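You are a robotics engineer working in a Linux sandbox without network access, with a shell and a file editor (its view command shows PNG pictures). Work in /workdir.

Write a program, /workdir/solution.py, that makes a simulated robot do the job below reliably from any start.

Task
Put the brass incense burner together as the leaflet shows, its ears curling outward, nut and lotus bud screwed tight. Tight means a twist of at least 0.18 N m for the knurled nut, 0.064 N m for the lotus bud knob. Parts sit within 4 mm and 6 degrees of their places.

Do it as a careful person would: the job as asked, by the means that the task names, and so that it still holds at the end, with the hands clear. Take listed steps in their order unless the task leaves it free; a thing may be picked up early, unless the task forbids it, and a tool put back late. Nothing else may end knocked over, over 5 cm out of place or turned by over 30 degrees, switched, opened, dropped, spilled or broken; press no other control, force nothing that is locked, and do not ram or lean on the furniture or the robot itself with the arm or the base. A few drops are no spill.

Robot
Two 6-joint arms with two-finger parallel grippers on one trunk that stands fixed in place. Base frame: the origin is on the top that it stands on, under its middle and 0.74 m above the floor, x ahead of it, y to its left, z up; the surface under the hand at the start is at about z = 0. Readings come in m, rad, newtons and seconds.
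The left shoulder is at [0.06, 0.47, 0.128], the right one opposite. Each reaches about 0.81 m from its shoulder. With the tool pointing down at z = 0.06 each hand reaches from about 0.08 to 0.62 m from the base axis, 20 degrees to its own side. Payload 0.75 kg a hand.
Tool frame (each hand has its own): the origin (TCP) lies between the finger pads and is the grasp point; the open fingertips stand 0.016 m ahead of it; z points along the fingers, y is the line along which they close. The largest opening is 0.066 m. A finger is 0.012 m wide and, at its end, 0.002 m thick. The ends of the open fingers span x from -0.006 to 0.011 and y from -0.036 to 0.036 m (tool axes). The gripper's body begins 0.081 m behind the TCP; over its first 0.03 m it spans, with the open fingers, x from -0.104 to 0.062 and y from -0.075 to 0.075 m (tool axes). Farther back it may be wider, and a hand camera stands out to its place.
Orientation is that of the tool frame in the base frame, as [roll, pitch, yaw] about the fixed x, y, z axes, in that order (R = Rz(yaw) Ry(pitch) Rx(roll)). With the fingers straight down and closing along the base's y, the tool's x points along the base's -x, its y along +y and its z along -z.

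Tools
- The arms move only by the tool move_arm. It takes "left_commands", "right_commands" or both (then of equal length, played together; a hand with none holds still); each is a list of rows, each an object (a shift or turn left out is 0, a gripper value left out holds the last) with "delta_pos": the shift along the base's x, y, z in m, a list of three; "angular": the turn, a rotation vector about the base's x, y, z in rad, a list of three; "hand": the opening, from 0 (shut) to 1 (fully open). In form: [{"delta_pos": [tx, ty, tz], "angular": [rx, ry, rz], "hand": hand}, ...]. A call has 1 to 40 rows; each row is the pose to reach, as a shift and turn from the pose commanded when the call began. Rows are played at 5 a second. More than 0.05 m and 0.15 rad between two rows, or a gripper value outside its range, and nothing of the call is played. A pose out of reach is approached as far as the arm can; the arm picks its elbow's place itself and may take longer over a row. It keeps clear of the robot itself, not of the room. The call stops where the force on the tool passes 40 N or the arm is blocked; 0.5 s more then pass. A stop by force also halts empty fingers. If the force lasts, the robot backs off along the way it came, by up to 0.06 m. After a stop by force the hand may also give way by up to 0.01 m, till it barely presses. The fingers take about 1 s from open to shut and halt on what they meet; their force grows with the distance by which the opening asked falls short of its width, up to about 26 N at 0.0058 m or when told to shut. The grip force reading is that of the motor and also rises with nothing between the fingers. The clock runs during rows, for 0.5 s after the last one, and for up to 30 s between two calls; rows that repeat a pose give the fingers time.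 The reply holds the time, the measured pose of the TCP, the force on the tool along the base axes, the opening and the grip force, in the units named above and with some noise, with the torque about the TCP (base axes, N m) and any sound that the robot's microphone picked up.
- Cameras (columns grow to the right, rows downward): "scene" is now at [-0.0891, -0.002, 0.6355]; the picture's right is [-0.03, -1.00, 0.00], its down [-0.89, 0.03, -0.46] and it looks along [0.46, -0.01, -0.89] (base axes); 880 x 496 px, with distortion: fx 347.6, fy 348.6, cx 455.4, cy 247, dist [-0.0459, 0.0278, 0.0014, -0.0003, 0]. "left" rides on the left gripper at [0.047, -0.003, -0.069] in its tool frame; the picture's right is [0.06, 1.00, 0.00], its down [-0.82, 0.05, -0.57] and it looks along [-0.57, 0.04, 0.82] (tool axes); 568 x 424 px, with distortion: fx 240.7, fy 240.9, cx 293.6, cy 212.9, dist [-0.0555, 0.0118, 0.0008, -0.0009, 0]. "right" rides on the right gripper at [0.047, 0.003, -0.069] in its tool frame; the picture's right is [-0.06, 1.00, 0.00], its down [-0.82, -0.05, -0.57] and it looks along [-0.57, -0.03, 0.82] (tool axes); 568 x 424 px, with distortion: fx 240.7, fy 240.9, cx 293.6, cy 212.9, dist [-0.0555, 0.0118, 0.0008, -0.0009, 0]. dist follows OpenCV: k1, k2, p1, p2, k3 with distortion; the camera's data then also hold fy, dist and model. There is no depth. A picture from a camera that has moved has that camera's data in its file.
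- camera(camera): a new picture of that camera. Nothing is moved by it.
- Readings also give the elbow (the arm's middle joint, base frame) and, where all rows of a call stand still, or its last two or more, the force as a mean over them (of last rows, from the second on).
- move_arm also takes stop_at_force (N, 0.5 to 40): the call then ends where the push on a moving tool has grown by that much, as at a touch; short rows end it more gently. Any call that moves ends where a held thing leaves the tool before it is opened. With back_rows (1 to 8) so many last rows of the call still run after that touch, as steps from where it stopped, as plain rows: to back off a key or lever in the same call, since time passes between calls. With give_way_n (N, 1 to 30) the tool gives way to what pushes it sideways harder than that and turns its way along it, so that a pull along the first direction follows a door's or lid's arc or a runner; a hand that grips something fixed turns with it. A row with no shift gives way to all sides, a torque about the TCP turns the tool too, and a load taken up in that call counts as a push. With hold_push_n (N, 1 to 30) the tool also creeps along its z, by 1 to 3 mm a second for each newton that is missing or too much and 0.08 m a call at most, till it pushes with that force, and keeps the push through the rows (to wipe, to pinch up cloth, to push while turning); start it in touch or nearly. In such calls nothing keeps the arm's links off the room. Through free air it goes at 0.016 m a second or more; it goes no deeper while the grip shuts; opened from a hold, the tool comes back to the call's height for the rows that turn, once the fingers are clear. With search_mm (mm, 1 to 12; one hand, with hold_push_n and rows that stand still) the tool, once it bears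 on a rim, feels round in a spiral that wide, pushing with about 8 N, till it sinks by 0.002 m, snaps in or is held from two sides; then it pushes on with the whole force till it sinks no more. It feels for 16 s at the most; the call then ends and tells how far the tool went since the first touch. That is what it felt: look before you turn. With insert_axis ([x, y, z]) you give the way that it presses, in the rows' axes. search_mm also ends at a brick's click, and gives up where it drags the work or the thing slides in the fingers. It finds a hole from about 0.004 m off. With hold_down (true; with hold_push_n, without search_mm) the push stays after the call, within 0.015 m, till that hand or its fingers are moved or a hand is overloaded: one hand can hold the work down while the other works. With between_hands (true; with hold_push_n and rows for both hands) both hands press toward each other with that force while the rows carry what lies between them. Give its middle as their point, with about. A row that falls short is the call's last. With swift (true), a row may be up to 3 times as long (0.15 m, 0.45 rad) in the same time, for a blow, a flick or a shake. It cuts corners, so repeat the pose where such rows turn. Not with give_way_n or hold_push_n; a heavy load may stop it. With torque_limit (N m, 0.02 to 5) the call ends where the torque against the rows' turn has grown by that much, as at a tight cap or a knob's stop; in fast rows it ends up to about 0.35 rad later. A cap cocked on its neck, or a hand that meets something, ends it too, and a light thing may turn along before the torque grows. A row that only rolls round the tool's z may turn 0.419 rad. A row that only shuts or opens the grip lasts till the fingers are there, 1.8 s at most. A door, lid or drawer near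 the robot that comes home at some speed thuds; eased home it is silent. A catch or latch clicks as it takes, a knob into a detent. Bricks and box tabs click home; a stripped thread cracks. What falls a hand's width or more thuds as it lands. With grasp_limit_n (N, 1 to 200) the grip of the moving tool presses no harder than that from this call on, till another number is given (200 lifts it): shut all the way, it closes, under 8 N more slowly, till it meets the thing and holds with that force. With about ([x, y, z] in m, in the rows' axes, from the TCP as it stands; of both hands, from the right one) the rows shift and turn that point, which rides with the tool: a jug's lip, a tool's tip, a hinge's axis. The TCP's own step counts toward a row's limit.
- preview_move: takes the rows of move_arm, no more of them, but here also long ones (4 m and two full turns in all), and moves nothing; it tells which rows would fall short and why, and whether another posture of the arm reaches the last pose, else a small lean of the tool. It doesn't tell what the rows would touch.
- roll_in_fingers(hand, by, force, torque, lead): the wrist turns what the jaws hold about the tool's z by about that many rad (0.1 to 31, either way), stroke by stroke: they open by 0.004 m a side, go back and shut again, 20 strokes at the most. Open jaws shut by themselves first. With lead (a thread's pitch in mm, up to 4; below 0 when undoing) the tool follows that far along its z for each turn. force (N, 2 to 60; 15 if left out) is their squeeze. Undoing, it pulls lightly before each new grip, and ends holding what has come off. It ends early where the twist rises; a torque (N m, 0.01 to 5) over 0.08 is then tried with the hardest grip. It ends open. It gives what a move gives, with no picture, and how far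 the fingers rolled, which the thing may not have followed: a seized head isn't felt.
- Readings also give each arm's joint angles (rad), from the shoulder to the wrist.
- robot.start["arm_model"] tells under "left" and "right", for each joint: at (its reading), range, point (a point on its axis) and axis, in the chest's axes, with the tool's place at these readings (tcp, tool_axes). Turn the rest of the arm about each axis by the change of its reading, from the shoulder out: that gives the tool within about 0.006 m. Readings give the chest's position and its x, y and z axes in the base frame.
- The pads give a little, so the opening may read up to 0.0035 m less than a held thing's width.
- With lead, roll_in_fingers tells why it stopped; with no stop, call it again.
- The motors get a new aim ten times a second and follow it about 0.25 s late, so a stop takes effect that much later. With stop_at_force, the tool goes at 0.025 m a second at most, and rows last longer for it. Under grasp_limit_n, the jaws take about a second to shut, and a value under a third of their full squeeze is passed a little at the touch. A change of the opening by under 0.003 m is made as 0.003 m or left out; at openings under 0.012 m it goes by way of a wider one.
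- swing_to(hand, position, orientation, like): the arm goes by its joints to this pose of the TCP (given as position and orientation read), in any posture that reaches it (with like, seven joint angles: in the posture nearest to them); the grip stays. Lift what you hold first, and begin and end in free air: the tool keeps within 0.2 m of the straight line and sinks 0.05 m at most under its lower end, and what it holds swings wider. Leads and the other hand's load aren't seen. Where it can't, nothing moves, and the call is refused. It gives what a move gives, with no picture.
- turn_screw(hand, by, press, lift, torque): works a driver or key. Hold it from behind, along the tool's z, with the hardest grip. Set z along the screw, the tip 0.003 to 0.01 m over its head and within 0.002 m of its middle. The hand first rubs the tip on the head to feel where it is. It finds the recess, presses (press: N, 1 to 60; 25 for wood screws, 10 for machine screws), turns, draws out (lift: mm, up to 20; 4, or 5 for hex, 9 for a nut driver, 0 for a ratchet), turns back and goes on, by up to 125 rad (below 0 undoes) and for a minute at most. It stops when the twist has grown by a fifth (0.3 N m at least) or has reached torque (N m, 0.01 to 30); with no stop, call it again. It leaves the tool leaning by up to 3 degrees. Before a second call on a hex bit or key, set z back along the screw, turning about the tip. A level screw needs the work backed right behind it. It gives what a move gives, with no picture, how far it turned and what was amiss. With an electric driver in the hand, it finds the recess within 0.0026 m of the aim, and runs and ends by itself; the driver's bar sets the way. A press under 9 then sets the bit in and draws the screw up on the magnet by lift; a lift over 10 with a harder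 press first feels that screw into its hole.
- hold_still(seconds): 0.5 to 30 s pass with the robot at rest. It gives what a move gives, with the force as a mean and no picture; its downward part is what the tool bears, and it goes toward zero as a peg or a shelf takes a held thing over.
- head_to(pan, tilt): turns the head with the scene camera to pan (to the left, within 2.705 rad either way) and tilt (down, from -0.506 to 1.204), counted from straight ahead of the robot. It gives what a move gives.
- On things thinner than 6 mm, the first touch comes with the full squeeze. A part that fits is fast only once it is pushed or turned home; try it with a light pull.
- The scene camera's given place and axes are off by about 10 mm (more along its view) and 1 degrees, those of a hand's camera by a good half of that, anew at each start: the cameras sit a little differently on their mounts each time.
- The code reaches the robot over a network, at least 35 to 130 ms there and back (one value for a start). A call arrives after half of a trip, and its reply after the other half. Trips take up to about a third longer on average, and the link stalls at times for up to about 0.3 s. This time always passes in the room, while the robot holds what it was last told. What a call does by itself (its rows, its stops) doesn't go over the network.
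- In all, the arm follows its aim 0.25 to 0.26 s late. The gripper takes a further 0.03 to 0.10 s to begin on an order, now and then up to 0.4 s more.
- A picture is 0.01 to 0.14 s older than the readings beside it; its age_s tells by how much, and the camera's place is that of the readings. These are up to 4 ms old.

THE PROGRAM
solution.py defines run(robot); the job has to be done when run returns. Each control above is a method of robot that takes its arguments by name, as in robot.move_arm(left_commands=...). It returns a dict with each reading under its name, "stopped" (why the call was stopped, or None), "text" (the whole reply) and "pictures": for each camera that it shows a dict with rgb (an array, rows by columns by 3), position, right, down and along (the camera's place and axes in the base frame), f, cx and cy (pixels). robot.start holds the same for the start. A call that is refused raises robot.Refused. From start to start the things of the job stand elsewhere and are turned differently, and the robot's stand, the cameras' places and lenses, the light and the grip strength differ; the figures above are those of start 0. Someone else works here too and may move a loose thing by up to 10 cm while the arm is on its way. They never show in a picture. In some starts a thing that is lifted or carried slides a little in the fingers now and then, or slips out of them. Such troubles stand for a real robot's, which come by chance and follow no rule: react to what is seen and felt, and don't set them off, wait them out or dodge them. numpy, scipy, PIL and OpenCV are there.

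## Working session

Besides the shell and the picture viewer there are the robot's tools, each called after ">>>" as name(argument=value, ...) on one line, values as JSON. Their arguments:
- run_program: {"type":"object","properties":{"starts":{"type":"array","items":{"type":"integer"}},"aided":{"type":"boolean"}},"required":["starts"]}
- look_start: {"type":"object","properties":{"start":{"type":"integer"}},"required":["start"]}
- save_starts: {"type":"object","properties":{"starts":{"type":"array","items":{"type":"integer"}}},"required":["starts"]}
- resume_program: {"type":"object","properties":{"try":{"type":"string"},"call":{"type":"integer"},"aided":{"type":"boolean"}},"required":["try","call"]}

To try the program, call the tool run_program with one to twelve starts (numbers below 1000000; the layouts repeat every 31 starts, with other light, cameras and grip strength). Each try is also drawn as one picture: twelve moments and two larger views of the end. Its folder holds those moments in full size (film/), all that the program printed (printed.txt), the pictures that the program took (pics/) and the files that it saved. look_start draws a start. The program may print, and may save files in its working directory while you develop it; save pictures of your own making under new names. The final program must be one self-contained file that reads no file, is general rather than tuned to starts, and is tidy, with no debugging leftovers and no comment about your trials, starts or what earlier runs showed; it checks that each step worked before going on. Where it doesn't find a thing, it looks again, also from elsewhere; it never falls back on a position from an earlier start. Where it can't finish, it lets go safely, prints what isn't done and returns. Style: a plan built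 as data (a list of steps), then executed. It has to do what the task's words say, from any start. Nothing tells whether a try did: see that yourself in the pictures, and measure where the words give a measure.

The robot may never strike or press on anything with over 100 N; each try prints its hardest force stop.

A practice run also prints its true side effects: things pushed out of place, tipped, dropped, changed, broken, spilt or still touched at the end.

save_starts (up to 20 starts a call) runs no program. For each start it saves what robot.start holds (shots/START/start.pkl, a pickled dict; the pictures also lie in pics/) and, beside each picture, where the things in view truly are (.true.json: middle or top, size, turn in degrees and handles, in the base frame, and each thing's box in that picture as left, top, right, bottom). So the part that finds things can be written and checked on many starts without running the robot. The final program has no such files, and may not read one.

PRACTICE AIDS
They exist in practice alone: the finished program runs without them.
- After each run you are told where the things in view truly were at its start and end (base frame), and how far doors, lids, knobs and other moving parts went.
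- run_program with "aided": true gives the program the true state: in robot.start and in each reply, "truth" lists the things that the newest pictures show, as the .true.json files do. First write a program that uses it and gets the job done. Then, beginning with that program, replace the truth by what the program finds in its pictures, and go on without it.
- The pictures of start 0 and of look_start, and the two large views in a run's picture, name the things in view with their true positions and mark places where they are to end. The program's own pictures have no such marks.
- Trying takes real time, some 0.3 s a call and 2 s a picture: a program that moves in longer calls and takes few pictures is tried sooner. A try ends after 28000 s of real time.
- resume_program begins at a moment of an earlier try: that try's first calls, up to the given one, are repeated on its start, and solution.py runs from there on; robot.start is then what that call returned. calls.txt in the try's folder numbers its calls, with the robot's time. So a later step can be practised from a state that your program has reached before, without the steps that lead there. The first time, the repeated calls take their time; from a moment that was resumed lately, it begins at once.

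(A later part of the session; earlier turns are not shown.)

```bash
cd /workdir; cat src/a_head.py src/b_shapes.py src/c_parts.py
```

```text
"""Assembles the brass incense burner: finds the parts, fits them by sight and touch, screws them tight."""
from dataclasses import dataclass
from functools import cached_property

import cv2
import numpy as np
from scipy.linalg import block_diag
from scipy.spatial import ConvexHull

MM = 1e-3
UP = np.array([0.0, 0.0, 1.0])


class Trouble(Exception):
    """A step did not come out as it should."""


# ---------------------------------------------------------------- geometry

def unit(a):
    return a / (np.linalg.norm(a, axis=-1, keepdims=True) + 1e-12)


def ramp(x, low, high):
    return np.clip((x - low) / (high - low), 0, 1)


def wrap(angle):
    return (angle + np.pi) % (2 * np.pi) - np.pi


def turn(vector):
    return cv2.Rodrigues(np.asarray(vector, float))[0]


def turn_vector(rotation):
    return cv2.Rodrigues(np.ascontiguousarray(rotation))[0].ravel()


def about(axis, angle):
    """Rotation matrices about a coordinate axis (0, 1 or 2) for any array of angles."""
    angle = np.asarray(angle, float)
    i, j = (axis + 1) % 3, (axis + 2) % 3
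    out = np.zeros(angle.shape + (3, 3))
    out[..., axis, axis] = 1
    out[..., i, i] = out[..., j, j] = np.cos(angle)
    out[..., j, i] = np.sin(angle)
    out[..., i, j] = -np.sin(angle)
    return out


def pose(position=(0, 0, 0), rotation=np.eye(3)):
    position, rotation = np.asarray(position, float), np.asarray(rotation, float)
    out = np.zeros(np.broadcast_shapes(position.shape[:-1], rotation.shape[:-2]) + (4, 4))
    out[..., :3, :3], out[..., :3, 3], out[..., 3, 3] = rotation, position, 1
    return out


def inverse(frame):
    return np.linalg.inv(frame)


def place(frame, points):
    """Points given in a frame, expressed in that frame's parent."""
    points = np.asarray(points, float)
    if points.ndim == 1:
        return frame[..., :3, :3] @ points + frame[..., :3, 3]
    return points @ np.swapaxes(frame[..., :3, :3], -1, -2) + frame[..., None, :3, 3]


def shifted(frame, shift):
    return pose(frame[..., :3, 3] + shift, frame[..., :3, :3])


def turned(frame, vector, centre):
    rotation = turn(vector)
    return pose(centre - rotation @ centre, rotation) @ frame


def turn_between(a, b):
    """The shortest turn that takes direction a to direction b."""
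    axis = np.cross(a, b)
    return unit(axis) * np.arctan2(np.linalg.norm(axis), a @ b)


def heading(frame):
    return np.arctan2(frame[..., 1, 0], frame[..., 0, 0])


# ---------------------------------------------------------------- shapes

class Lathe:
    """A turned solid: a closed outline of (radius, height) in mm, and which of its corners show as creases."""

    def __init__(self, outline, creases=()):
        self.outline = np.array(outline, float) * MM
        self.creases = creases
        ring = about(2, np.arange(24) * np.pi / 12)[:, :, 0]
        rings = np.array([ring * r + UP * z for r, z in self.outline])
        self.corners = rings.reshape(-1, 3)
        self.hulls = np.concatenate([rings[:-1], rings[1:]], 1)

    def edges(self, eye, step):
        """Points and tangents of the outlines and creases that face the eye."""
        start, run = self.outline[:-1], np.diff(self.outline, axis=0)
        length = np.linalg.norm(run, axis=1)
        normal = np.c_[run[:, 1], -run[:, 0]] / length[:, None]
        facing = normal[:, 0] * np.hypot(eye[0], eye[1])
        limit = normal[:, 0] * start[:, 0] + normal[:, 1] * (start[:, 1] - eye[2])
        rows = []
        for i, (r, z) in enumerate(start):
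            if abs(limit[i]) < facing[i]:
                count = max(round(length[i] / step), 1)
                along = start[i] + (np.arange(count)[:, None] + 0.5) / count * run[i]
                for angle in np.arccos(limit[i] / facing[i]) * np.array([1, -1]):
                    rows.append(np.c_[along, np.tile([angle, *run[i] / length[i], 0], (count, 1))])
            if r > 0.5 * MM:
                angle = np.linspace(0, 2 * np.pi, max(int(2 * np.pi * r / step), 16), endpoint=False)
                before, after = (facing[j] * np.cos(angle) > limit[j] for j in (i - 1, i))
                angle = angle[(before != after) | (before & (i in self.creases))]
                rows.append(np.outer(angle, [0, 0, 1, 0, 0, 0]) + [r, z, 0, 0, 0, 1])
        r, z, angle, out, up, around = np.concatenate(rows).T
        c, s = np.cos(angle + np.arctan2(eye[1], eye[0])), np.sin(angle + np.arctan2(eye[1], eye[0]))
        return np.c_[r * c, r * s, z], np.c_[out * c - around * s, out * s + around * c, up]

    def last_hit(self, points, rays):
        """How far along each ray the solid is last met; minus infinity for a miss."""
        start, run = self.outline[:-1], np.diff(self.outline, axis=0)
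        rise = np.where(abs(run[:, 1]) < 1e-6, 1e-6, run[:, 1])
        height = points[:, 2:] - start[:, 1]
        radius, growth = start[:, 0] + run[:, 0] / rise * height, run[:, 0] / rise * rays[:, 2:]
        a = (rays[:, :2] ** 2).sum(1)[:, None] - growth ** 2 + 1e-12
        b = (points[:, :2] * rays[:, :2]).sum(1)[:, None] - radius * growth
        gap = b * b - a * ((points[:, :2] ** 2).sum(1)[:, None] - radius ** 2)
        far = (np.multiply.outer([1, -1], np.sqrt(np.maximum(gap, 0))) - b) / a
        share = (height + far * rays[:, 2:]) / rise
        return np.where((gap > 0) & (share >= 0) & (share <= 1), far, -np.inf).max((0, 2))


class Block:
    """A convex solid, given by its corners in mm."""

    def __init__(self, corners):
        self.corners = np.array(corners, float) * MM
        self.hulls = self.corners[None]
        hull = ConvexHull(self.corners)
        self.planes = hull.equations
        self.sides = [(*np.delete(hull.simplices[f], k), f, g) for f in range(len(hull.simplices))
                      for k, g in enumerate(hull.neighbors[f])
                      if f < g and self.planes[f, :3] @ self.planes[g, :3] < 0.9999]

    def edges(self, eye, step):
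        facing = self.planes @ np.r_[eye, 1] > 0
        points, tangents = [], []
        for a, b, f, g in self.sides:
            if facing[f] != facing[g] or facing[f] and self.planes[f, :3] @ self.planes[g, :3] < 0.5:
                run = self.corners[b] - self.corners[a]
                count = max(round(np.linalg.norm(run) / step), 1)
                points.append(self.corners[a] + (np.arange(count)[:, None] + 0.5) / count * run)
                tangents.append(np.tile(unit(run), (count, 1)))
        return np.concatenate(points), np.concatenate(tangents)

    def last_hit(self, points, rays):
        slope = rays @ self.planes[:, :3].T + 1e-12
        far = -(points @ self.planes[:, :3].T + self.planes[:, 3]) / slope
        enter, leave = np.where(slope < 0, far, -np.inf).max(1), np.where(slope > 0, far, np.inf).min(1)
        return np.where(enter < leave, leave, -np.inf)


def slab(outline, thickness, y=0):
    """A convex outline in x and z, drawn out along y."""
    return Block([(x, y + side * thickness / 2, z) for x, z in outline for side in (-1, 1)])


def box(x0, x1, width, z0, z1, y=0):
    return slab([(x0, z0), (x1, z0), (x1, z1), (x0, z1)], width, y)


class Shape:
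    """Solids that move together, each with its pose in the shape's frame."""

    def __init__(self, *solids):
        self.solids = [s if isinstance(s, tuple) else (s, np.eye(4)) for s in solids]

    def __add__(self, other):
        return Shape(*self.solids, *other.solids)

    def at(self, frame):
        return Shape(*[(solid, frame @ own) for solid, own in self.solids])

    @cached_property
    def corners(self):
        return np.concatenate([place(own, solid.corners) for solid, own in self.solids])

    @cached_property
    def middle(self):
        return (self.corners.min(0) + self.corners.max(0)) / 2

    @cached_property
    def hulls(self):
        """Sets of points whose convex hulls together cover the shape."""
        return [hull for solid, own in self.solids for hull in place(own, solid.hulls)]

    def last_hit(self, points, rays):
        far = np.full(len(points), -np.inf)
        for solid, own in self.solids:
            far = np.maximum(far, solid.last_hit((points - own[:3, 3]) @ own[:3, :3], rays @ own[:3, :3]))
        return far

    def edges(self, eye, step, others=None):
        """The edges seen from the eye: points, tangents, and whether only the room lies beyond each."""
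        points, tangents = [], []
        for solid, own in self.solids:
            p, t = solid.edges(place(inverse(own), eye), step)
            points.append(place(own, p))
            tangents.append(t @ own[:3, :3].T)
        points, tangents = np.concatenate(points), np.concatenate(tangents)
        everything = self + others if others else self
        seen = everything.last_hit(points, unit(eye - points)) < 1.5 * MM
        points, tangents = points[seen], tangents[seen]
        rays = unit(eye - points)
        aside = unit(np.cross(rays, tangents)) * 1.2 * MM
        left, right = (np.isfinite(everything.last_hit(points + side * aside, rays)) for side in (1, -1))
        return points, np.where((left & ~right)[:, None], -tangents, tangents), left != right


# ---------------------------------------------------------------- the burner's parts

HALF_TURN = pose(rotation=about(2, np.pi))
SOCKET_RADIUS, SOCKET_TOP = 70.4, 39.6

FOOT = Shape(Lathe([(0, 0), (66, 0), (66, 8.5), (31, 22), (4, 22), (4, 78), (3.2, 80), (0, 80)], (2, 3, 4, 6)))
STEM = Shape(Lathe([(6.7, 0), (18.3, 0), (25.2, 14), (25.2, 22), (18.3, 36), (6.7, 36), (6.7, 0)], (0, 1, 4, 5)))
SOCKET = Shape(box(60.9, 63.6, 16.8, 15.7, SOCKET_TOP), box(77.2, 79.9, 16.8, 15.7, SOCKET_TOP),
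               box(60.9, 79.9, 2.7, 15.7, SOCKET_TOP, 7.05), box(60.9, 79.9, 2.7, 15.7, SOCKET_TOP, -7.05),
               box(50, 60.9, 11, 25, 34.4))
BOWL = Shape(Lathe([(4.5, 0), (20, 0), (34.7, 4), (49.3, 12), (54.1, 20), (56, 26.4), (53, 37), (49.3, 44), (48.4, 48),
                    (50, 49), (50, 56), (46.2, 56), (46.2, 30), (40, 16), (24, 3), (4.5, 3), (4.5, 0)],
                   (9, 10, 11, 15))) + SOCKET + SOCKET.at(HALF_TURN)
NUT = Shape(Lathe([(4.5, 10), (4.5, 0), (9.7, 0), (9.7, 18.8), (13.3, 18.8), (13.3, 39), (0, 39)], (1, 2, 3, 4, 5)))
EAR = Shape(box(-5, 5, 7.6, 0, 22.4), slab([(-6.5, 22.4), (6.5, 22.4), (10.1, 49.7), (-3.1, 49.7)], 7.6),
            slab([(-3.1, 49.7), (10.1, 49.7), (18.9, 65.6), (13.7, 80), (1.2, 66.8)], 7.6),
            slab([(23.2 + 10.8 * np.cos(a), 74.4 + 10.8 * np.sin(a)) for a in np.arange(20) * np.pi / 10], 10))
NECK = Shape(Lathe([(24.6, 6.4), (41, 6.4), (41, 0), (44, 0), (44, 6.4), (54, 6.4), (54, 10.5), (28.5, 10.5),
                    (28.5, 28), (25.9, 28), (24.6, 25.6), (24.6, 6.4)], range(10)))
CUP = Shape(Lathe([(0, 0), (20.4, 0), (22.9, 3.7), (22.9, 22), (27.5, 22), (27.5, 36), (25.4, 36), (25.4, 31), (0, 31)],
                  (4, 5, 6)))
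LID = Shape(Lathe([(0, 0), (36, 0), (36, 3), (32.7, 6), (32.7, 33.8), (22.5, 43.4), (11, 47.7), (11, 61.6), (3, 61.6),
                   (3, 71), (1.5, 73), (0, 73)], (6, 7, 8)))
BUD = Shape(Lathe([(3.3, 8), (3.3, 0), (9.2, 0), (9.2, 5.6), (13.5, 15), (12.5, 25.5), (5.1, 35), (0, 42)], (1, 2)))
HOLDER = Shape(box(15.1, 35.3, 18.4, 8, 28.2))
STAND = Shape(box(-60, 60, 60, 0, 8)) + HOLDER + HOLDER.at(HALF_TURN)
IN_STAND = [side @ pose([25.2 * MM, 0, 8 * MM]) for side in (np.eye(4), HALF_TURN)]
LEAFLET_WIDTH = 0.42

ARM_BASES = {"left": pose([0.06, 0.47, 0]), "right": pose([0.06, -0.47, 0])}
PLATE = Block([(111.7 * np.cos(a), 111.7 * np.sin(a), z) for a in np.radians(np.arange(22.5, 360, 45)) for z in (0, 7)])
TURRET = Shape(Lathe([(0, 0), (72, 0), (72, 130), (0, 130)]), box(-200, 0, 112, 0, 50))
MAST_FOOT = Lathe([(0, 0), (47, 0), (47, 60), (0, 60)])
MAST = Shape(MAST_FOOT, box(-170, -110, 62, 300, 301))
LANDMARKS = Shape(MAST_FOOT, *[(PLATE, base) for base in ARM_BASES.values()])


def lying(radius, middle):
    """A turned part on its side, its base toward +x."""
    return pose([middle * MM, 0, radius * MM], about(1, -np.pi / 2))



def fingers(opening):
    """Both fingers in the tool's frame, drawn a little too large."""
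    corners = np.array([(10, -0.5, 17.5), (-2, -0.5, 17.5), (10, 3, 17.5), (-2, 3, 17.5), (-18, 3, -30), (18, 3, -30),
                        (18, 20, -25), (-18, 20, -25), (23, 30, -50), (-26, 6, -55), (-26, 32, -55), (23, 6, -50)])
    return Shape(*[Block((corners + [0, opening / 2 / MM, 0]) * [1, side, 1]) for side in (1, -1)])


class FingerOutline:
    """The fingers' outline as their own camera sees it."""
    middle = np.zeros(3)

    def __init__(self, opening):
        corners = np.array([(16.96, 17.96, -25), (8.74, -0.32, 16.54), (-0.82, -0.85, 15.21), (-16.98, 3.55, -30)]) * MM
        shares = [np.linspace(0, 0.96, 30), np.linspace(0.15, 0.85, 12), np.linspace(0.04, 1, 30)]
        runs = list(zip(corners + [0, opening / 2, 0], np.diff(corners, axis=0), shares))
        points = np.concatenate([start + np.outer(share, run) for start, run, share in runs])
        tangents = np.concatenate([np.tile(unit(run), (len(share), 1)) for _, run, share in runs])
        self.points, self.tangents = np.r_[points, points * [1, -1, 1]], np.r_[-tangents, tangents * [1, -1, 1]]

    def edges(self, *_):
        return self.points, self.tangents, np.ones(len(self.points), bool)
```

```bash
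cd /workdir; cat src/d_vision.py src/e_survey.py
```

```text
# ---------------------------------------------------------------- pictures

CLOTH = np.array([90, 115, 82], np.float32)


def camera_pose(picture):
    u, _, v = np.linalg.svd(np.array([picture["right"], picture["down"], picture["along"]]).T)
    return pose(picture["position"], u @ v)


class View:
    """A picture, the place it was taken from, what screens it, and the maps that fitting needs."""

    def __init__(self, picture, frame=None, stuff="brass", screen=None):
        self.rgb = picture["rgb"]
        self.image = cv2.GaussianBlur(self.rgb.astype(np.float32), (0, 0), 0.6)
        self.size = np.array(self.rgb.shape[1::-1])
        self.focal = np.array([picture["f"], picture["fy"]])
        self.centre = np.array([picture["cx"], picture["cy"]])
        self.distortion = np.array(picture["dist"])
        self.frame = camera_pose(picture) if frame is None else frame
        self.open = np.pad(np.ones(self.size[::-1] - 6, np.float32), 3)
        self.stuff, self.screen = stuff, screen

    @property
    def eye(self):
        return self.frame[:3, 3]

    @cached_property
    def green(self):
        r, g, b = self.image.transpose(2, 0, 1)
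        return (g > 1.1 * r) & (g > 1.1 * b) & (g > 25)

    @cached_property
    def cloth(self):
        return np.median(self.image[self.green], 0) if self.green.sum() > 500 else CLOTH

    @cached_property
    def warmth(self):
        r, g, b = (self.image * (CLOTH / CLOTH[1] * self.cloth[1] / self.cloth)).transpose(2, 0, 1)
        return (r - b) / (r + g + b + 30)

    @cached_property
    def material(self):
        """How much each pixel looks like what is sought: brass and wood, or the robot's own grey."""
        r, g, _ = self.image.transpose(2, 0, 1)
        if self.stuff == "robot":
            grey = ramp(r / (g + 1) * self.cloth[1] / self.cloth[0], 1.1, 1.25)
            return np.maximum(grey, ramp(g / self.cloth[1], 0.6, 0.4)) * ramp(self.warmth, 0.22, 0.14)
        return np.maximum(ramp(self.warmth, 0.12, 0.3), ramp(r, 170, 210) * ramp(r - g, -15, -3))

    @cached_property
    def edge_maps(self):
        """Evidence for an outline facing each of 16 ways, then for an inner edge lying each of 8 ways."""
        level = cv2.dilate(self.image, np.ones((3, 3))) + 25
        gx, gy = (cv2.Sobel(self.image, cv2.CV_32F, a, 1 - a, scale=0.25) / level for a in (1, 0))
        xx, yy, xy = (gx * gx).sum(2), (gy * gy).sum(2), (gx * gy).sum(2)
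        ways = np.c_[np.cos(np.arange(16) * np.pi / 8), np.sin(np.arange(16) * np.pi / 8)].astype(np.float32)
        steep = [np.sqrt(np.maximum(c * c * xx + s * s * yy + 2 * c * s * xy, 0)) for c, s in ways[:8]]
        steep = [ramp(steep[k] - steep[k - 4], 0.01, 0.15) for k in range(8)]
        ahead = [cv2.warpAffine(self.material, np.float32([[1, 0, -2 * c], [0, 1, -2 * s]]), tuple(self.size),
                                borderMode=cv2.BORDER_REPLICATE) for c, s in ways]
        maps = [steep[k % 8] * ahead[k - 8] * (1 - 0.7 * ahead[k]) for k in range(16)]
        maps += [0.7 * steep[k] * np.minimum(ahead[k], ahead[k + 8]) for k in range(8)]
        return np.stack([cv2.GaussianBlur(m, (0, 0), 1.2) * self.open for m in maps])

    def pixels(self, points):
        local = (np.asarray(points) - self.eye) @ self.frame[:3, :3]
        x, y = np.moveaxis(local[..., :2] / np.maximum(local[..., 2:], MM), -1, 0)
        rr = np.minimum(x * x + y * y, 3.0)
        k1, k2, p1, p2, _ = self.distortion
        gain = 1 + rr * (k1 + k2 * rr)
        bent = [x * gain + 2 * p1 * x * y + p2 * (rr + 2 * x * x), y * gain + p1 * (rr + 2 * y * y) + 2 * p2 * x * y]
        return np.stack(bent, -1) * self.focal + self.centre

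    def rays(self, pixels):
        lens = np.array([[self.focal[0], 0, self.centre[0]], [0, self.focal[1], self.centre[1]], [0, 0, 1]])
        flat = cv2.undistortPoints(np.array(pixels, float).reshape(-1, 1, 2), lens, self.distortion)[:, 0]
        return np.c_[flat, np.ones(len(flat))] @ self.frame[:3, :3].T

    def on_level(self, pixels, height):
        rays = self.rays(pixels)
        return self.eye + rays * (height - self.eye[2]) / np.minimum(rays[:, 2:], -1e-3)

    def sample(self, image, pixels):
        pixels = pixels.astype(np.float32)
        return cv2.remap(image, pixels[..., 0], pixels[..., 1], cv2.INTER_LINEAR, borderMode=cv2.BORDER_REPLICATE)

    def is_open(self, pixels):
        x, y = np.moveaxis(np.clip(np.round(pixels), 0, self.size - 1).astype(int), -1, 0)
        return self.open[y, x]

    def hide(self, points, margin=3):
        """Leaves out of all fits what lies behind the convex hull of these points."""
        hull = cv2.convexHull(np.round(self.pixels(points)).astype(np.int32))
        cv2.fillConvexPoly(self.open, hull, 0)
        cv2.polylines(self.open, [hull], True, 0, 2 * margin)

    def normals(self, points, tangents):
        pixels = self.pixels(points)
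        along = unit(self.pixels(points + 0.1 * MM * tangents) - pixels)
        return pixels, np.c_[along[:, 1], -along[:, 0]]

    def nearest_edges(self, pixels, normals, outer, reach):
        """For each expected edge point: how far along its normal the edge is found, and how surely."""
        steps = np.arange(-reach - 2.5, reach + 2.51, 0.5)
        lines = pixels[:, None] + steps[:, None] * normals[:, None]
        aside = np.c_[-normals[:, 1], normals[:, 0]][:, None]
        colour = sum(self.sample(self.image, lines + k * aside) for k in (-1, 0, 1)) / 3
        material = self.sample(self.material, lines)
        inner, beyond = material[:, 1:-9], material[:, 9:-1]
        level = np.maximum(colour[:, 5:-3], colour[:, 3:-5]).mean(1, keepdims=True) + 25
        steep = np.linalg.norm((colour[:, 5:-3] - colour[:, 3:-5]) / level, axis=2)
        before, here, after, steps = steep[:, :-2], steep[:, 1:-1], steep[:, 2:], steps[5:-5]
        sure = np.where(outer[:, None], inner * (1 - 0.7 * beyond), np.minimum(inner, beyond))
        sure = sure * (here >= after) * (here > before) * ramp(here, 0.015, 0.09)
        merit = sure * (1 + np.minimum(here, 0.3)) * np.exp(-0.5 * (steps / (0.6 * reach)) ** 2)
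        best = np.arange(len(pixels)), merit.argmax(1)
        fraction = (before[best] - after[best]) / np.minimum(before[best] - 2 * here[best] + after[best], -1e-9)
        return steps[best[1]] + 0.25 * np.clip(fraction, -1, 1), sure[best]


# ---------------------------------------------------------------- fitting shapes to edges

def spread(shift, rotation):
    """A covariance from standard deviations: shift in mm, rotation in degrees, one or three of each."""
    return np.diag(np.r_[np.broadcast_to(shift, 3) * MM, np.radians(np.broadcast_to(rotation, 3))] ** 2)


class Fit:
    """Finds the pose of a shape in a view, near an expected pose with a covariance about the shape's middle."""

    def __init__(self, view, shape, expected, covariance, others=None):
        self.view, self.shape, self.expected, self.others = view, shape, expected, others
        self.belief = np.linalg.inv(covariance)
        self.spread = np.linalg.cholesky(covariance)
        self.frame, self.covariance, self.quality, self.merit, self.count = expected, covariance, 0.0, -np.inf, 0

    def edges(self, frame):
        back = inverse(frame)
        eye = place(back, self.view.eye)
        step = max(np.linalg.norm(eye - self.shape.middle) * 3.5 / self.view.focal[0], MM)
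        edges = self.shape.edges(eye, step, self.others and self.others.at(back))
        if self.view.screen:
            points = place(frame, edges[0])
            seen = self.view.screen.last_hit(points, unit(self.view.eye - points)) < 0
            edges = [values[seen] for values in edges]
        return edges

    def departure(self, frame):
        middle = self.shape.middle
        return np.r_[place(frame, middle) - place(self.expected, middle),
                     turn_vector(frame[:3, :3] @ self.expected[:3, :3].T)]

    def moved(self, frame, change):
        return shifted(turned(frame, change[3:], place(frame, self.shape.middle)), change[:3])

    def measure(self, frame, edges, reach):
        """The edge offsets in pixels, their weights, and how they change with the pose."""
        points, tangents = place(frame, edges[0]), edges[1] @ frame[:3, :3].T
        pixels, normals = self.view.normals(points, tangents)
        offset, weight = self.view.nearest_edges(pixels, normals, edges[2], reach)
        shown = self.view.is_open(pixels)
        weight = weight * shown / (1 + (offset / max(0.3 * reach, 0.5)) ** 2)
        slope = ((self.view.pixels(points + 1e-5 * np.eye(3)[:, None]) - pixels) * normals).sum(2).T / 1e-5
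        return offset, weight, np.c_[slope, np.cross(points - place(frame, self.shape.middle), slope)], shown.sum()

    def settle(self, frame, edges, reaches):
        """Slides the shape onto the nearest edges, and keeps the outcome if it is the best so far."""
        if len(edges[0]) < 8:
            return
        for reach in reaches:
            offset, weight, slope, count = self.measure(frame, edges, reach)
            trust = weight * min(1, 60 / max(count, 1)) * (4 / reach) ** 2
            if reach > 4:
                trust = trust * np.where(edges[2], 3 * weight, 0.1)
            normal = slope.T @ (slope * trust[:, None]) + self.belief
            pull = slope.T @ (trust * offset) - self.belief @ self.departure(frame)
            frame = self.moved(frame, np.linalg.solve(normal, pull))
        away = self.departure(frame)
        quality = weight.sum() / (count + 10)
        merit = quality - 0.004 * away @ self.belief @ away
        if merit > self.merit:
            self.frame, self.quality, self.merit, self.count = frame, quality, merit, count
            self.covariance = np.linalg.inv(normal)

    def scan(self, frame, pixels):
        """Scores shifts of the outline over the picture and returns the best as (score, pose)."""
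        points, tangents, outer = self.edges(frame)
        if len(points) < 8:
            return []
        some = np.linspace(0, len(points) - 1, min(len(points), 160)).astype(int)
        at, normals = self.view.normals(place(frame, points[some]), tangents[some] @ frame[:3, :3].T)
        way = np.round(np.arctan2(normals[:, 1], normals[:, 0]) / (np.pi / 8)).astype(int)
        way = np.where(outer[some], way % 16, 16 + way % 8)[:, None, None]
        grid = np.arange(-pixels, pixels + 1, 2)
        x, y = (np.clip(np.round(at[:, k:k + 1]).astype(int) + grid, 0, self.view.size[k] - 1) for k in (0, 1))
        x, y = x[:, None, :], y[:, :, None]
        score = self.view.edge_maps[way, y, x].sum(0) / (0.7 * self.view.open[y, x].sum(0) + 0.3 * len(some))
        peaks = np.argwhere(score >= cv2.dilate(score, np.ones((5, 5))))
        peaks = peaks[np.argsort(-score[tuple(peaks.T)])[:3]]
        middle = place(frame, self.shape.middle)
        depth = (middle - self.view.eye) @ self.view.frame[:3, 2]
        targets = self.view.eye + depth * self.view.rays(self.view.pixels(middle) + grid[peaks[:, ::-1]])
        return [(score[j, i], shifted(frame, target - middle)) for (j, i), target in zip(peaks, targets)]

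    def run(self, shakes=12, turns=(0,)):
        """Searches as widely as the covariance asks, also from these extra turns about the upright."""
        middle = place(self.expected, self.shape.middle)
        sight = middle - self.view.eye
        distance = np.linalg.norm(sight)
        width = 2.5 * np.linalg.norm(self.spread[:3], 2) / distance
        depth = min(1.5 * np.linalg.norm(unit(sight) @ self.spread[:3]) / distance, 0.2)
        pixels = int(min(width * self.view.focal[0], 80))
        starts = [(0, self.expected)]
        if pixels > 6:
            starts += sorted((found for angle in turns for scale in np.arange(-int(depth / 0.05), int(depth / 0.05) + 1)
                              for found in self.scan(self.moved(self.expected, np.r_[sight * 0.05 * scale, angle * UP]),
                                                     pixels)), key=lambda found: -found[0])[:5]
        for _, frame in starts:
            self.settle(frame, self.edges(frame), (10, 7, 5, 4, 3, 2, 2))
        dice = np.random.default_rng(0)
        for k in range(shakes):
            if k % 4 == 0:
                edges = self.edges(self.frame)
            change = self.spread @ dice.normal(size=6)
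            change[:3] *= min(1, 0.02 / width)
            change[:3] += sight * dice.normal() * min(depth / 2, 0.02)
            change[3:] = np.clip(change[3:], -0.06, 0.06)
            self.settle(self.moved(self.frame, change), edges, (7, 5, 4, 3, 2, 2)[k % 2 * 2:])
        self.merit = -np.inf
        self.settle(self.frame, self.edges(self.frame), (2, 2, 2))
        return self


    def evidence(self):
        """The departure from the expected pose that the picture alone speaks for, and its covariance."""
        information = np.linalg.inv(self.covariance)
        noise = np.linalg.inv(information - 0.999 * self.belief)
        return noise @ information @ self.departure(self.frame), noise

# ---------------------------------------------------------------- finding things on the table

def largest_pieces(mask, least):
    count, labels, stats, _ = cv2.connectedComponentsWithStats(mask.astype(np.uint8))
    return [labels == k for k in 1 + np.argsort(-stats[1:, cv2.CC_STAT_AREA]) if stats[k, cv2.CC_STAT_AREA] >= least]


def pixels_of(mask):
    return np.argwhere(mask)[:, ::-1]


def hull_mask(mask):
    return cv2.fillConvexPoly(np.zeros(mask.shape, np.uint8), cv2.convexHull(pixels_of(mask).astype(np.int32)), 1) > 0


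def grown(mask, pixels):
    disc = cv2.getStructuringElement(cv2.MORPH_ELLIPSE, (2 * abs(pixels) + 1,) * 2)
    return (cv2.dilate if pixels > 0 else cv2.erode)(mask.astype(np.uint8), disc) > 0


def outlines_of(mask):
    return cv2.findContours(mask.astype(np.uint8), cv2.RETR_EXTERNAL, cv2.CHAIN_APPROX_NONE)[0]


class Survey:
    """What one picture shows on the table: the leaflet, and the patches that may be parts."""

    def __init__(self, view):
        self.view = view
        view.hide(MAST.corners, 2)
        cloth = largest_pieces(grown(view.green, -2), 0.02 * view.green.size)
        table = hull_mask(np.any(cloth, 0)) if cloth else np.zeros_like(view.green)
        r, g, _ = view.image.transpose(2, 0, 1)
        pale = (g > view.cloth[1]) & (r > 1.22 * g * view.cloth[0] / view.cloth[1]) & (view.warmth < 0.16) & (view.open > 0)
        pale |= (r > 245) & (view.open > 0)
        paper = [piece for piece in map(hull_mask, largest_pieces(grown(grown(pale, 2), -3), 300))
                 if (piece & grown(table, -6)).sum() > 300 and 0.02 < (view.warmth[piece] > 0.16).mean() < 0.4
                 and np.ptp(view.on_level(pixels_of(piece), 0), axis=0).max() > 0.17]
        paper = hull_mask(np.any(paper, 0)) if paper else np.zeros_like(table)
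        self.leaflet = self.front_edge(paper) if paper.any() else None
        things = ((view.warmth > 0.16) | pale) & grown(table, 6) & ~grown(paper, 3) & (view.open > 0)
        self.mask = np.zeros(things.shape, np.uint8)
        self.patches = []
        for outline in outlines_of(grown(grown(things, 1), -1)):
            patch = cv2.drawContours(np.zeros_like(self.mask), [outline], 0, 1, -1) > 0
            where = view.on_level(pixels_of(patch).mean(0), 0.02)[0]
            area = patch.sum() * (np.linalg.norm(where - view.eye) / view.focal[0]) ** 2
            if 2e-4 < area < 0.06 and grown(table, -3)[patch].mean() > 0.5 and not self.on_leaflet(where):
                self.mask[patch] = 1
                self.patches.append((where, np.array(cv2.boundingRect(outline))))

    def front_edge(self, paper):
        """The leaflet's lower front edge: its middle, the way back from it, and its half length at the most."""
        ground = self.view.on_level(outlines_of(paper)[0][:, 0], 0)[:, :2]
        backs = about(2, np.radians(np.arange(360)))[:, :2, 0]
        depth = ground @ backs.T
        on_edge = depth < depth.min(0) + 8 * MM
        best = np.argmax(on_edge.sum(0) * (backs @ unit(min(ground, key=np.linalg.norm)) > 0.6))
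        back = backs[best]
        across = np.array([-back[1], back[0]])
        along = ground[on_edge[:, best]] @ across
        middle = back * depth[:, best].min() + across * (along.min() + along.max()) / 2
        return middle, back, max(LEAFLET_WIDTH - np.ptp(along) / 2, LEAFLET_WIDTH / 2)

    def on_leaflet(self, point):
        if self.leaflet is None:
            return False
        middle, back, half = self.leaflet
        away = point[:2] - middle
        return away @ back > 0 and abs(away @ [-back[1], back[0]]) < half + 0.5 * away @ back

    def silhouette(self, shape, frame):
        """The shape's image as a small mask, and that mask's corner in the picture."""
        hulls = [self.view.pixels(place(frame, hull)) for hull in shape.hulls]
        corner = np.floor(np.concatenate(hulls).min(0)).astype(int) - 6
        size = np.minimum(np.concatenate(hulls).max(0).astype(int) + 7 - corner, 600)
        mask = np.zeros(size[::-1], np.uint8)
        for hull in hulls:
            cv2.fillConvexPoly(mask, cv2.convexHull(np.round(4 * (hull - corner)).astype(np.int32)), 255, cv2.LINE_AA, 2)
        return mask > 200, corner

    def match(self, shape, frame, patch):
        """Slides the shape's silhouette over a patch: how well it can cover it (1 at best), and in which pose."""
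        inside, corner = self.silhouette(shape, frame)
        if not 0.1 * patch[2:].prod() < inside.size or inside.sum() > 3 * patch[2:].prod():
            return 0, frame
        ring = grown(inside, max(2, min(int(np.sqrt(inside.sum()) / 10), 5))) & ~inside
        kernel = (inside / inside.sum() - 0.5 * ring / ring.sum()).astype(np.float32)
        size = np.array(inside.shape[::-1])
        low = patch[:2] + np.minimum(patch[2:] - size, 0) - 8
        span = np.maximum(patch[2:], size) - np.minimum(patch[2:] - size, 0) + 16
        area = cv2.warpAffine(self.mask, np.float32([[1, 0, -low[0]], [0, 1, -low[1]]]), tuple(span))
        _, score, _, at = cv2.minMaxLoc(cv2.matchTemplate(area.astype(np.float32), kernel, cv2.TM_CCORR))
        middle = place(frame, shape.middle)
        moved = self.view.on_level(self.view.pixels(middle) + low + at - corner, middle[2])[0]
        return score, shifted(frame, moved - middle)

    def candidates(self, shape, rest, yaws, near=None, within=np.inf):
        """The best (score, pose) of a shape on each patch."""
        found = []
        for where, patch in self.patches:
            if near is None or np.linalg.norm((where - near)[:2]) < within:
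                frames = pose([*where[:2], 0], about(2, yaws)) @ rest
                score, frame = max((self.match(shape, frame, patch) for frame in frames), key=lambda m: m[0])
                if score > 0.4:
                    found.append(self.match(shape, frame, patch))
        return found

    def explain(self, shape, frame):
        """Takes the shape's pixels out of the patches."""
        inside, corner = self.silhouette(shape, frame)
        x, y = np.clip(pixels_of(grown(inside, 1)) + corner, 0, self.view.size - 1).T
        self.mask[y, x] = 0
```

```bash
cd /workdir; cat src/f_belief.py src/g_arm.py src/h_grips.py
```

```text
# ---------------------------------------------------------------- what is known, and how well

def cross_matrix(a):
    return np.cross(np.eye(3), a)


class Belief:
    """One Kalman filter over the errors of both arms, their cameras and all things."""

    def __init__(self):
        self.covariance, self.members = np.zeros((0, 0)), []

    def enrol(self, member, covariance):
        first = len(self.covariance)
        self.covariance = block_diag(self.covariance, covariance)
        self.members.append(member)
        return slice(first, len(self.covariance))

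    def columns(self, slot, slope):
        out = np.zeros((6, len(self.covariance)))
        out[:, slot] = slope
        return out

    def loosen(self, slot, covariance, keep=1.0):
        """Keeps a share of what is known about these errors, and adds new doubt."""
        self.covariance[slot] *= keep
        self.covariance[:, slot] *= keep
        self.covariance[slot, slot] += covariance

    def doubt(self, slope):
        return slope @ self.covariance @ slope.T

    def surprise(self, slope, departure, noise):
        return departure @ np.linalg.solve(self.doubt(slope) + noise, departure)

    def update(self, slope, departure, noise):
        gain = self.covariance @ slope.T @ np.linalg.inv(self.doubt(slope) + noise)
        self.covariance -= gain @ slope @ self.covariance
        self.covariance = (self.covariance + self.covariance.T) / 2
        for member in self.members:
            member.correct(gain[member.slot] @ departure)


class Body:
    """Something with an uncertain pose that rides on a parent: an arm, another body, or None for the table."""

    def __init__(self, belief):
        self.belief, self.slot = belief, belief.enrol(self, np.zeros((6, 6)))
        self.parent = self.local = None

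    def put(self, parent, local, covariance):
        self.parent, self.local = parent, local
        self.belief.loosen(self.slot, covariance, keep=0)

    @property
    def ground(self):
        return self.parent.frame if self.parent else np.eye(4)

    @property
    def frame(self):
        return self.ground @ self.local

    @property
    def pivot(self):
        return np.zeros(3) if isinstance(self.parent, Arm) else self.local[:3, 3]

    def own_slope(self, point):
        axes, lever = self.ground[:3, :3], point - place(self.ground, self.pivot)
        return np.block([[axes, -cross_matrix(lever) @ axes], [0 * axes, axes]])

    def slope(self, point):
        """How all errors shift a point that rides with the body, and turn it."""
        return self.belief.columns(self.slot, self.own_slope(point)) + (self.parent.slope(point) if self.parent else 0)

    def correct(self, change):
        if self.local is not None:
            self.local = shifted(turned(self.local, change[3:], self.pivot), change[:3])

# ---------------------------------------------------------------- the arms

UPPER_ARM, FOREARM, HAND, ELBOW_OFFSET = 0.30588, 0.2999, 0.1997, 0.196
JOINT_LOW = np.array([-3.0, -1.7, 0.42, -2.7, 0.25, -2.95])
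JOINT_HIGH = np.array([3.0, 1.2, 2.92, 2.7, 2.1, 2.95])
JOINT_SAG = np.array([0, 25, 10, 0, 0, 0]) * 1e-3
JOINT_PLAY = np.array([4, 19, 7, 3, 3, 3]) * 1e-3
JOINT_DOUBT = np.r_[[25] * 6, 15, 15, 20, [4] * 6] * 1e-3
FULL_OPENING = 0.066


def between(a, b, shares):
    """Poses on the straight way from a to b."""
    vector = turn_vector(b[:3, :3] @ a[:3, :3].T)
    return np.array([pose(a[:3, 3] + share * (b - a)[:3, 3], turn(share * vector) @ a[:3, :3]) for share in shares])


def gap(a, b):
    """The distance and the angle between two poses."""
    return np.linalg.norm((a - b)[:3, 3]), np.linalg.norm(turn_vector(a[:3, :3] @ b[:3, :3].T))


class Arm:
    """One arm: its kinematics, and moves that allow for the friction and sag of its soft joints."""

    def __init__(self, robot, side, belief):
        self.robot, self.side, self.belief = robot, side, belief
        self.shoulder = place(ARM_BASES[side], [0, 0, 0.128])
        self.errors, self.slot = np.zeros(15), belief.enrol(self, np.diag(JOINT_DOUBT ** 2))
        self.sag, self.play, self.way = JOINT_SAG.copy(), JOINT_PLAY.copy(), np.zeros(6)
        self.friction_doubt = np.array([np.diag([0.012, 0.3 * play]) ** 2 for play in JOINT_PLAY])
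        self.reading = self.load = None
        self.read(robot.start)
        self.command, self.learnt_at = self.forward(self.reading - self.sag), self.reading
        self.mount = inverse(self.read_tool) @ camera_pose(robot.start["pictures"][side])
        self.camera = Body(belief)
        self.camera.put(self, self.mount, spread(5, 0.5))

    def links(self, q):
        """The frames at the six joints; the last is the tool's."""
        frame, out = pose(self.shoulder), []
        upper = UPPER_ARM * about(1, ELBOW_OFFSET)[:, 2]
        for k, (axis, length) in enumerate([(2, 0 * UP), (1, 0 * UP), (1, upper), (2, FOREARM * UP), (1, 0 * UP), (2, HAND * UP)]):
            frame = frame @ pose(length, about(axis, q[..., k]))
            out.append(frame)
        return out

    def forward(self, q):
        return self.links(q)[-1]

    def backward(self, frames):
        """Joint angles for tool poses, with the elbow up and the wrist bent down."""
        wrist = place(frames, [0, 0, -HAND]) - self.shoulder
        cosine = ((wrist ** 2).sum(-1) - UPPER_ARM ** 2 - FOREARM ** 2) / (2 * UPPER_ARM * FOREARM)
        bend = np.arccos(np.clip(cosine, -1, 1))
        waist = np.arctan2(wrist[..., 1], wrist[..., 0])
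        lean = (np.arctan2(np.hypot(wrist[..., 0], wrist[..., 1]), wrist[..., 2])
                - np.arctan2(FOREARM * np.sin(bend), UPPER_ARM + FOREARM * np.cos(bend)))
        rest = np.swapaxes(about(2, waist) @ about(1, lean + bend), -1, -2) @ frames[..., :3, :3]
        return np.stack([waist, lean - ELBOW_OFFSET, bend + ELBOW_OFFSET, np.arctan2(rest[..., 1, 2], rest[..., 0, 2]),
                         np.arccos(np.clip(rest[..., 2, 2], -1, 1)), np.arctan2(rest[..., 2, 1], -rest[..., 2, 0])], -1)

    def error_terms(self, q):
        """How the true joint angles depart from the read ones: by fixed offsets, by flexing, and by a local rest."""
        links = self.links(q)
        flex = np.zeros((6, 3))
        for k, joint in enumerate((1, 2, 4)):
            flex[joint, k] = np.cross(place(links[5], [0, 0, -0.1]) - links[joint][:3, 3], -UP) @ links[joint][:3, 1]
        return np.c_[np.eye(6), flex / [0.5, 0.3, 0.1], np.eye(6)]

    def slope(self, point):
        """How all errors shift a point that rides with the tool, and turn it."""
        axes = [(frame[:3, axis], frame[:3, 3]) for frame, axis in zip(self.links(self.posture), (2, 1, 1, 2, 1, 2))]
        by_joint = np.array([np.r_[np.cross(axis, point - at), axis] for axis, at in axes]).T
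        return self.belief.columns(self.slot, by_joint @ self.error_terms(self.reading))

    def correct(self, change):
        self.errors = self.errors + change

    def unsettle(self, keep):
        """Forgets a share of the local errors, as after a move or a change of load."""
        self.errors[9:] *= keep
        self.belief.loosen(slice(self.slot.start + 9, self.slot.stop), np.diag(JOINT_DOUBT[9:] ** 2) * (1 - keep ** 2), keep)

    @property
    def posture(self):
        return self.reading + self.error_terms(self.reading) @ self.errors

    @property
    def frame(self):
        return self.forward(self.posture)

    def note(self, read_tool):
        before, self.read_tool, self.reading = self.reading, read_tool, self.backward(read_tool)
        if before is not None:
            self.unsettle(np.exp(-np.linalg.norm(self.reading - before) / 1.5))

    def read(self, reply):
        roll, pitch, yaw = reply[self.side + "_orientation"]
        self.note(pose(reply[self.side + "_position"], about(2, yaw) @ about(1, pitch) @ about(0, roll)))
        self.width, self.reply = reply[self.side + "_gripper_width"], reply

    def view(self, stuff="brass"):
        picture = self.robot.camera(camera=self.side)["pictures"][self.side]
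        self.note(camera_pose(picture) @ inverse(self.mount))
        return View(picture, self.camera.frame, stuff, fingers(self.width).at(self.frame) if stuff == "brass" else None)

    def send(self, frames, opening=None, **options):
        """Plays commanded poses as rows. Tells whether all of them ran."""
        hand = {} if opening is None else {"hand": float(np.clip(opening / FULL_OPENING, 0, 1))}
        for first in range(0, len(frames), 40):
            rows, vector = [], np.zeros(3)
            for frame in frames[first:first + 40]:
                short = turn_vector(frame[:3, :3] @ self.command[:3, :3].T)
                vector = min(short, short - 2 * np.pi * unit(short), key=lambda other: np.linalg.norm(other - vector))
                rows.append({"delta_pos": (frame - self.command)[:3, 3].tolist(), "angular": vector.tolist(), **hand})
            self.read(self.robot.move_arm(**{self.side + "_commands": rows}, **options))
            self.command = frames[first + len(rows) - 1]
            if self.reply["stopped"] or "out of reach" in self.reply["text"]:
                self.command = self.read_tool
                return False
        return True

    def follow(self, postures, opening=None, free=True):
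        """Goes through true postures, each joint commanded as far past its goal as its friction holds it back."""
        last, commands, moved = self.reading, [self.backward(self.command)], np.zeros(6, bool)
        for posture in postures:
            goal = posture - self.error_terms(posture) @ self.errors
            moving = abs(goal - last) > 0.001
            self.way = np.where(moving, np.sign(goal - last), self.way)
            last, moved = np.where(moving, goal, last), moved | moving
            commands.append(np.where(moving, goal - self.sag + self.way * self.play, commands[-1]))
        frames = []
        for a, b in zip(commands, commands[1:]):
            distance, angle = gap(self.forward(a), self.forward(b))
            frames += list(self.forward(np.linspace(a, b, int(max(distance / 0.04, angle / 0.125)) + 2)[1:]))
        if not self.send(frames + frames[-1:], opening):
            raise Trouble(f"the {self.side} arm was stopped: {self.reply['stopped'] or 'out of reach'}")
        if free:
            self.learn_friction(self.reading - last, moved * self.way)

    def learn_friction(self, miss, way):
        """A small Kalman filter per joint for its sag and for the half width of its friction."""
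        travel, self.learnt_at = np.linalg.norm(self.reading - self.learnt_at), self.reading
        self.friction_doubt[:, 0, 0] += (0.3 * JOINT_PLAY + 0.002) ** 2 * (min(travel, 1) + 0.03)
        self.friction_doubt[:, 1, 1] += (0.1 * JOINT_PLAY) ** 2 * (min(travel, 1) + 0.03)
        slope = np.c_[abs(way), -way]
        shared = np.einsum("jab,jb->ja", self.friction_doubt, slope)
        gain = shared / ((shared * slope).sum(1) + 0.002 ** 2)[:, None]
        self.friction_doubt -= gain[:, :, None] * shared[:, None]
        self.sag, self.play = self.sag + gain[:, 0] * miss, np.maximum(self.play + gain[:, 1] * miss, 0)

    def line(self, goal, step=0.02, opening=None, free=True):
        """Moves the tool straight to a pose, by rows of this length."""
        distance, angle = gap(self.frame, goal)
        count = int(max(distance / step, angle / 0.1)) + 1
        postures = self.backward(between(self.frame, goal, np.arange(1, count + 1) / count))
        if ((postures < JOINT_LOW - 0.12) | (postures > JOINT_HIGH + 0.08)).any():
            raise Trouble(f"the {self.side} arm does not reach there")
        self.follow(postures, opening, free)

    def settle(self, goal, within=MM, step=0.02):
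        """Moves to a pose in free air, and corrects until the tool is over it."""
        for _ in range(4):
            self.line(goal, step)
            if np.linalg.norm((self.frame - goal)[:3, 3] * [1, 1, 0.4]) < within:
                return

    def open_to(self, opening, **options):
        self.send([self.command] * 2, opening, **options)

    def ease(self, opening=None):
        """Takes back whatever push the command still holds, so that the arm stays put when it lets go."""
        self.send([self.forward(self.reading - self.sag)] * 2, opening)

    def twist(self, to, step=0.4, pitch=0.0, **options):
        """Rolls the wrist to an angle, advancing as on a thread. Tells whether it got there."""
        by = to - self.backward(self.command)[5]
        angles = np.linspace(0, by, int(abs(by) / step) + 2)[1:]
        return self.send(self.command @ pose(np.outer(angles * pitch / (2 * np.pi), UP), about(2, angles)), **options)

# ---------------------------------------------------------------- how each part lies and is held

def tool_at(position, yaw, pitch=0.0):
    """The tool pointing down, or by pitch toward yaw; it closes across that direction."""
    return pose(position, about(2, yaw) @ about(1, np.pi - pitch))


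@dataclass
class Grip:
    frame: np.ndarray
    width: float
    opening: float
    cost: float


def grips(point, width, pitches, yaws=(0,), depth=8, aside=2, room=26, cost=0.0, best=0):
    """Grips that put a point of the part (mm) between the pads, this far ahead of the TCP and beside it."""
    return [Grip(tool_at(np.array(point) * MM, np.radians(yaw), np.radians(pitch)) @ pose([-aside * MM, 0, -depth * MM]),
                 width * MM, min((width + room) * MM, FULL_OPENING), cost + min(abs(pitch - best) / 45, 1) ** 2)
            for yaw in yaws for pitch in pitches]


def rim_grips():
    return [Grip(pose(rotation=about(2, np.radians(angle))) @ grip.frame, grip.width, grip.opening, grip.cost)
            for angle in (45, 68, 90, 112, 135) for grip in grips((48.1, 0, 51), 3.8, (-25, 0, 25), (90, -90), room=24)]


class Kind:
    """A sort of part: its shape, its symmetry, the ways it can lie on the table, and its grips."""

    def __init__(self, shape, symmetry, grip_list, rests=(np.eye(4),), fallen=()):
        self.shape, self.grips, self.rests, self.fallen = shape, grip_list, list(rests), list(fallen)
        self.round = symmetry > 2
        self.spins = pose(rotation=about(2, np.arange(symmetry) * 2 * np.pi / symmetry))

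    def yaws(self, rest, count):
        """The turns about the upright that make a difference to this way of lying."""
        return np.arange(1 if self.round and abs(rest[2, 2]) > 0.99 else count) * 2 * np.pi / count


def small_part_grips(height, width, length):
    """From above on the axis for screwing, at a slant for standing it up, and by its ends where there is no room."""
    by_ends = pose(length / 2 * MM * UP, about(0, np.pi / 2))
    return (grips((0, 0, height), width, [0], depth=5, aside=0)
            + grips((0, 0, height), width, (-135, -112, -90, -68, -46, -40, 45, 51, 57, 68, 90, 112, 135), depth=9)
            + [Grip(by_ends @ grip.frame, grip.width, grip.opening, 3) for grip in grips((0, 0, 0), length, [0], room=20)])


LEANS = (-30, -15, 0, 15, 30, 45)
KINDS = {
    "foot": Kind(FOOT, 16, grips((0, 0, 62), 8, LEANS, room=30)),
    "bowl": Kind(BOWL, 2, rim_grips()),
    "stand": Kind(STAND, 2, []),
    "neck": Kind(NECK, 16, grips((0, 0, 21), 57, LEANS)),
    "lid": Kind(LID, 16, grips((0, 0, 57), 22, LEANS)),
    "cup": Kind(CUP, 16, grips((0, 0, 32), 55, LEANS[:-1])),
    "stem": Kind(STEM, 16, grips((0, 0, 18), 50.4, LEANS, depth=5)),
    "nut": Kind(NUT, 16, small_part_grips(28.5, 26.6, 39), [lying(13.3, 19.5), np.eye(4)]),
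    "bud": Kind(BUD, 16, small_part_grips(18.5, 27, 41), [lying(13.3, 21), np.eye(4)]),
    "ear": Kind(EAR, 1, grips((2, 0, 38), 7.6, (-45, *LEANS), depth=6) + grips((2, 0, 38), 7.6, (-45, *LEANS), [180], depth=6, cost=1.5), []),
}


class Thing(Body):
    """A part, or the ears' stand: its parent is what it sits on, or the arm that holds it."""

    def __init__(self, belief, name):
        super().__init__(belief)
        self.name, self.kind = name, KINDS[name.split()[-1]]
        self.shape, self.grip, self.failed = self.kind.shape, None, []
        self.inspected = True

    @property
    def middle(self):
        return place(self.frame, self.shape.middle)

    @property
    def solid(self):
        return self.shape.at(self.frame)

    @property
    def root(self):
        return self.parent.root if isinstance(self.parent, Thing) else self

    @property
    def on_burner(self):
        return self.parent is not None and self.root.name == "foot" and not self.grip

    @property
    def freedom(self):
        """How it may have moved unseen."""
        if self.grip:
            return spread([2.5, 1, 3], [3, 5, 3])
        if self.parent:
            return spread(1.5, [1.5, 1.5, 3])
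        return spread([5, 5, 0.5], [0.3, 0.3, 6])

    def lay(self, frame, shift, rotation):
        self.put(None, frame, spread([shift, shift, 0.3], [0.2, 0.2, rotation]))
```

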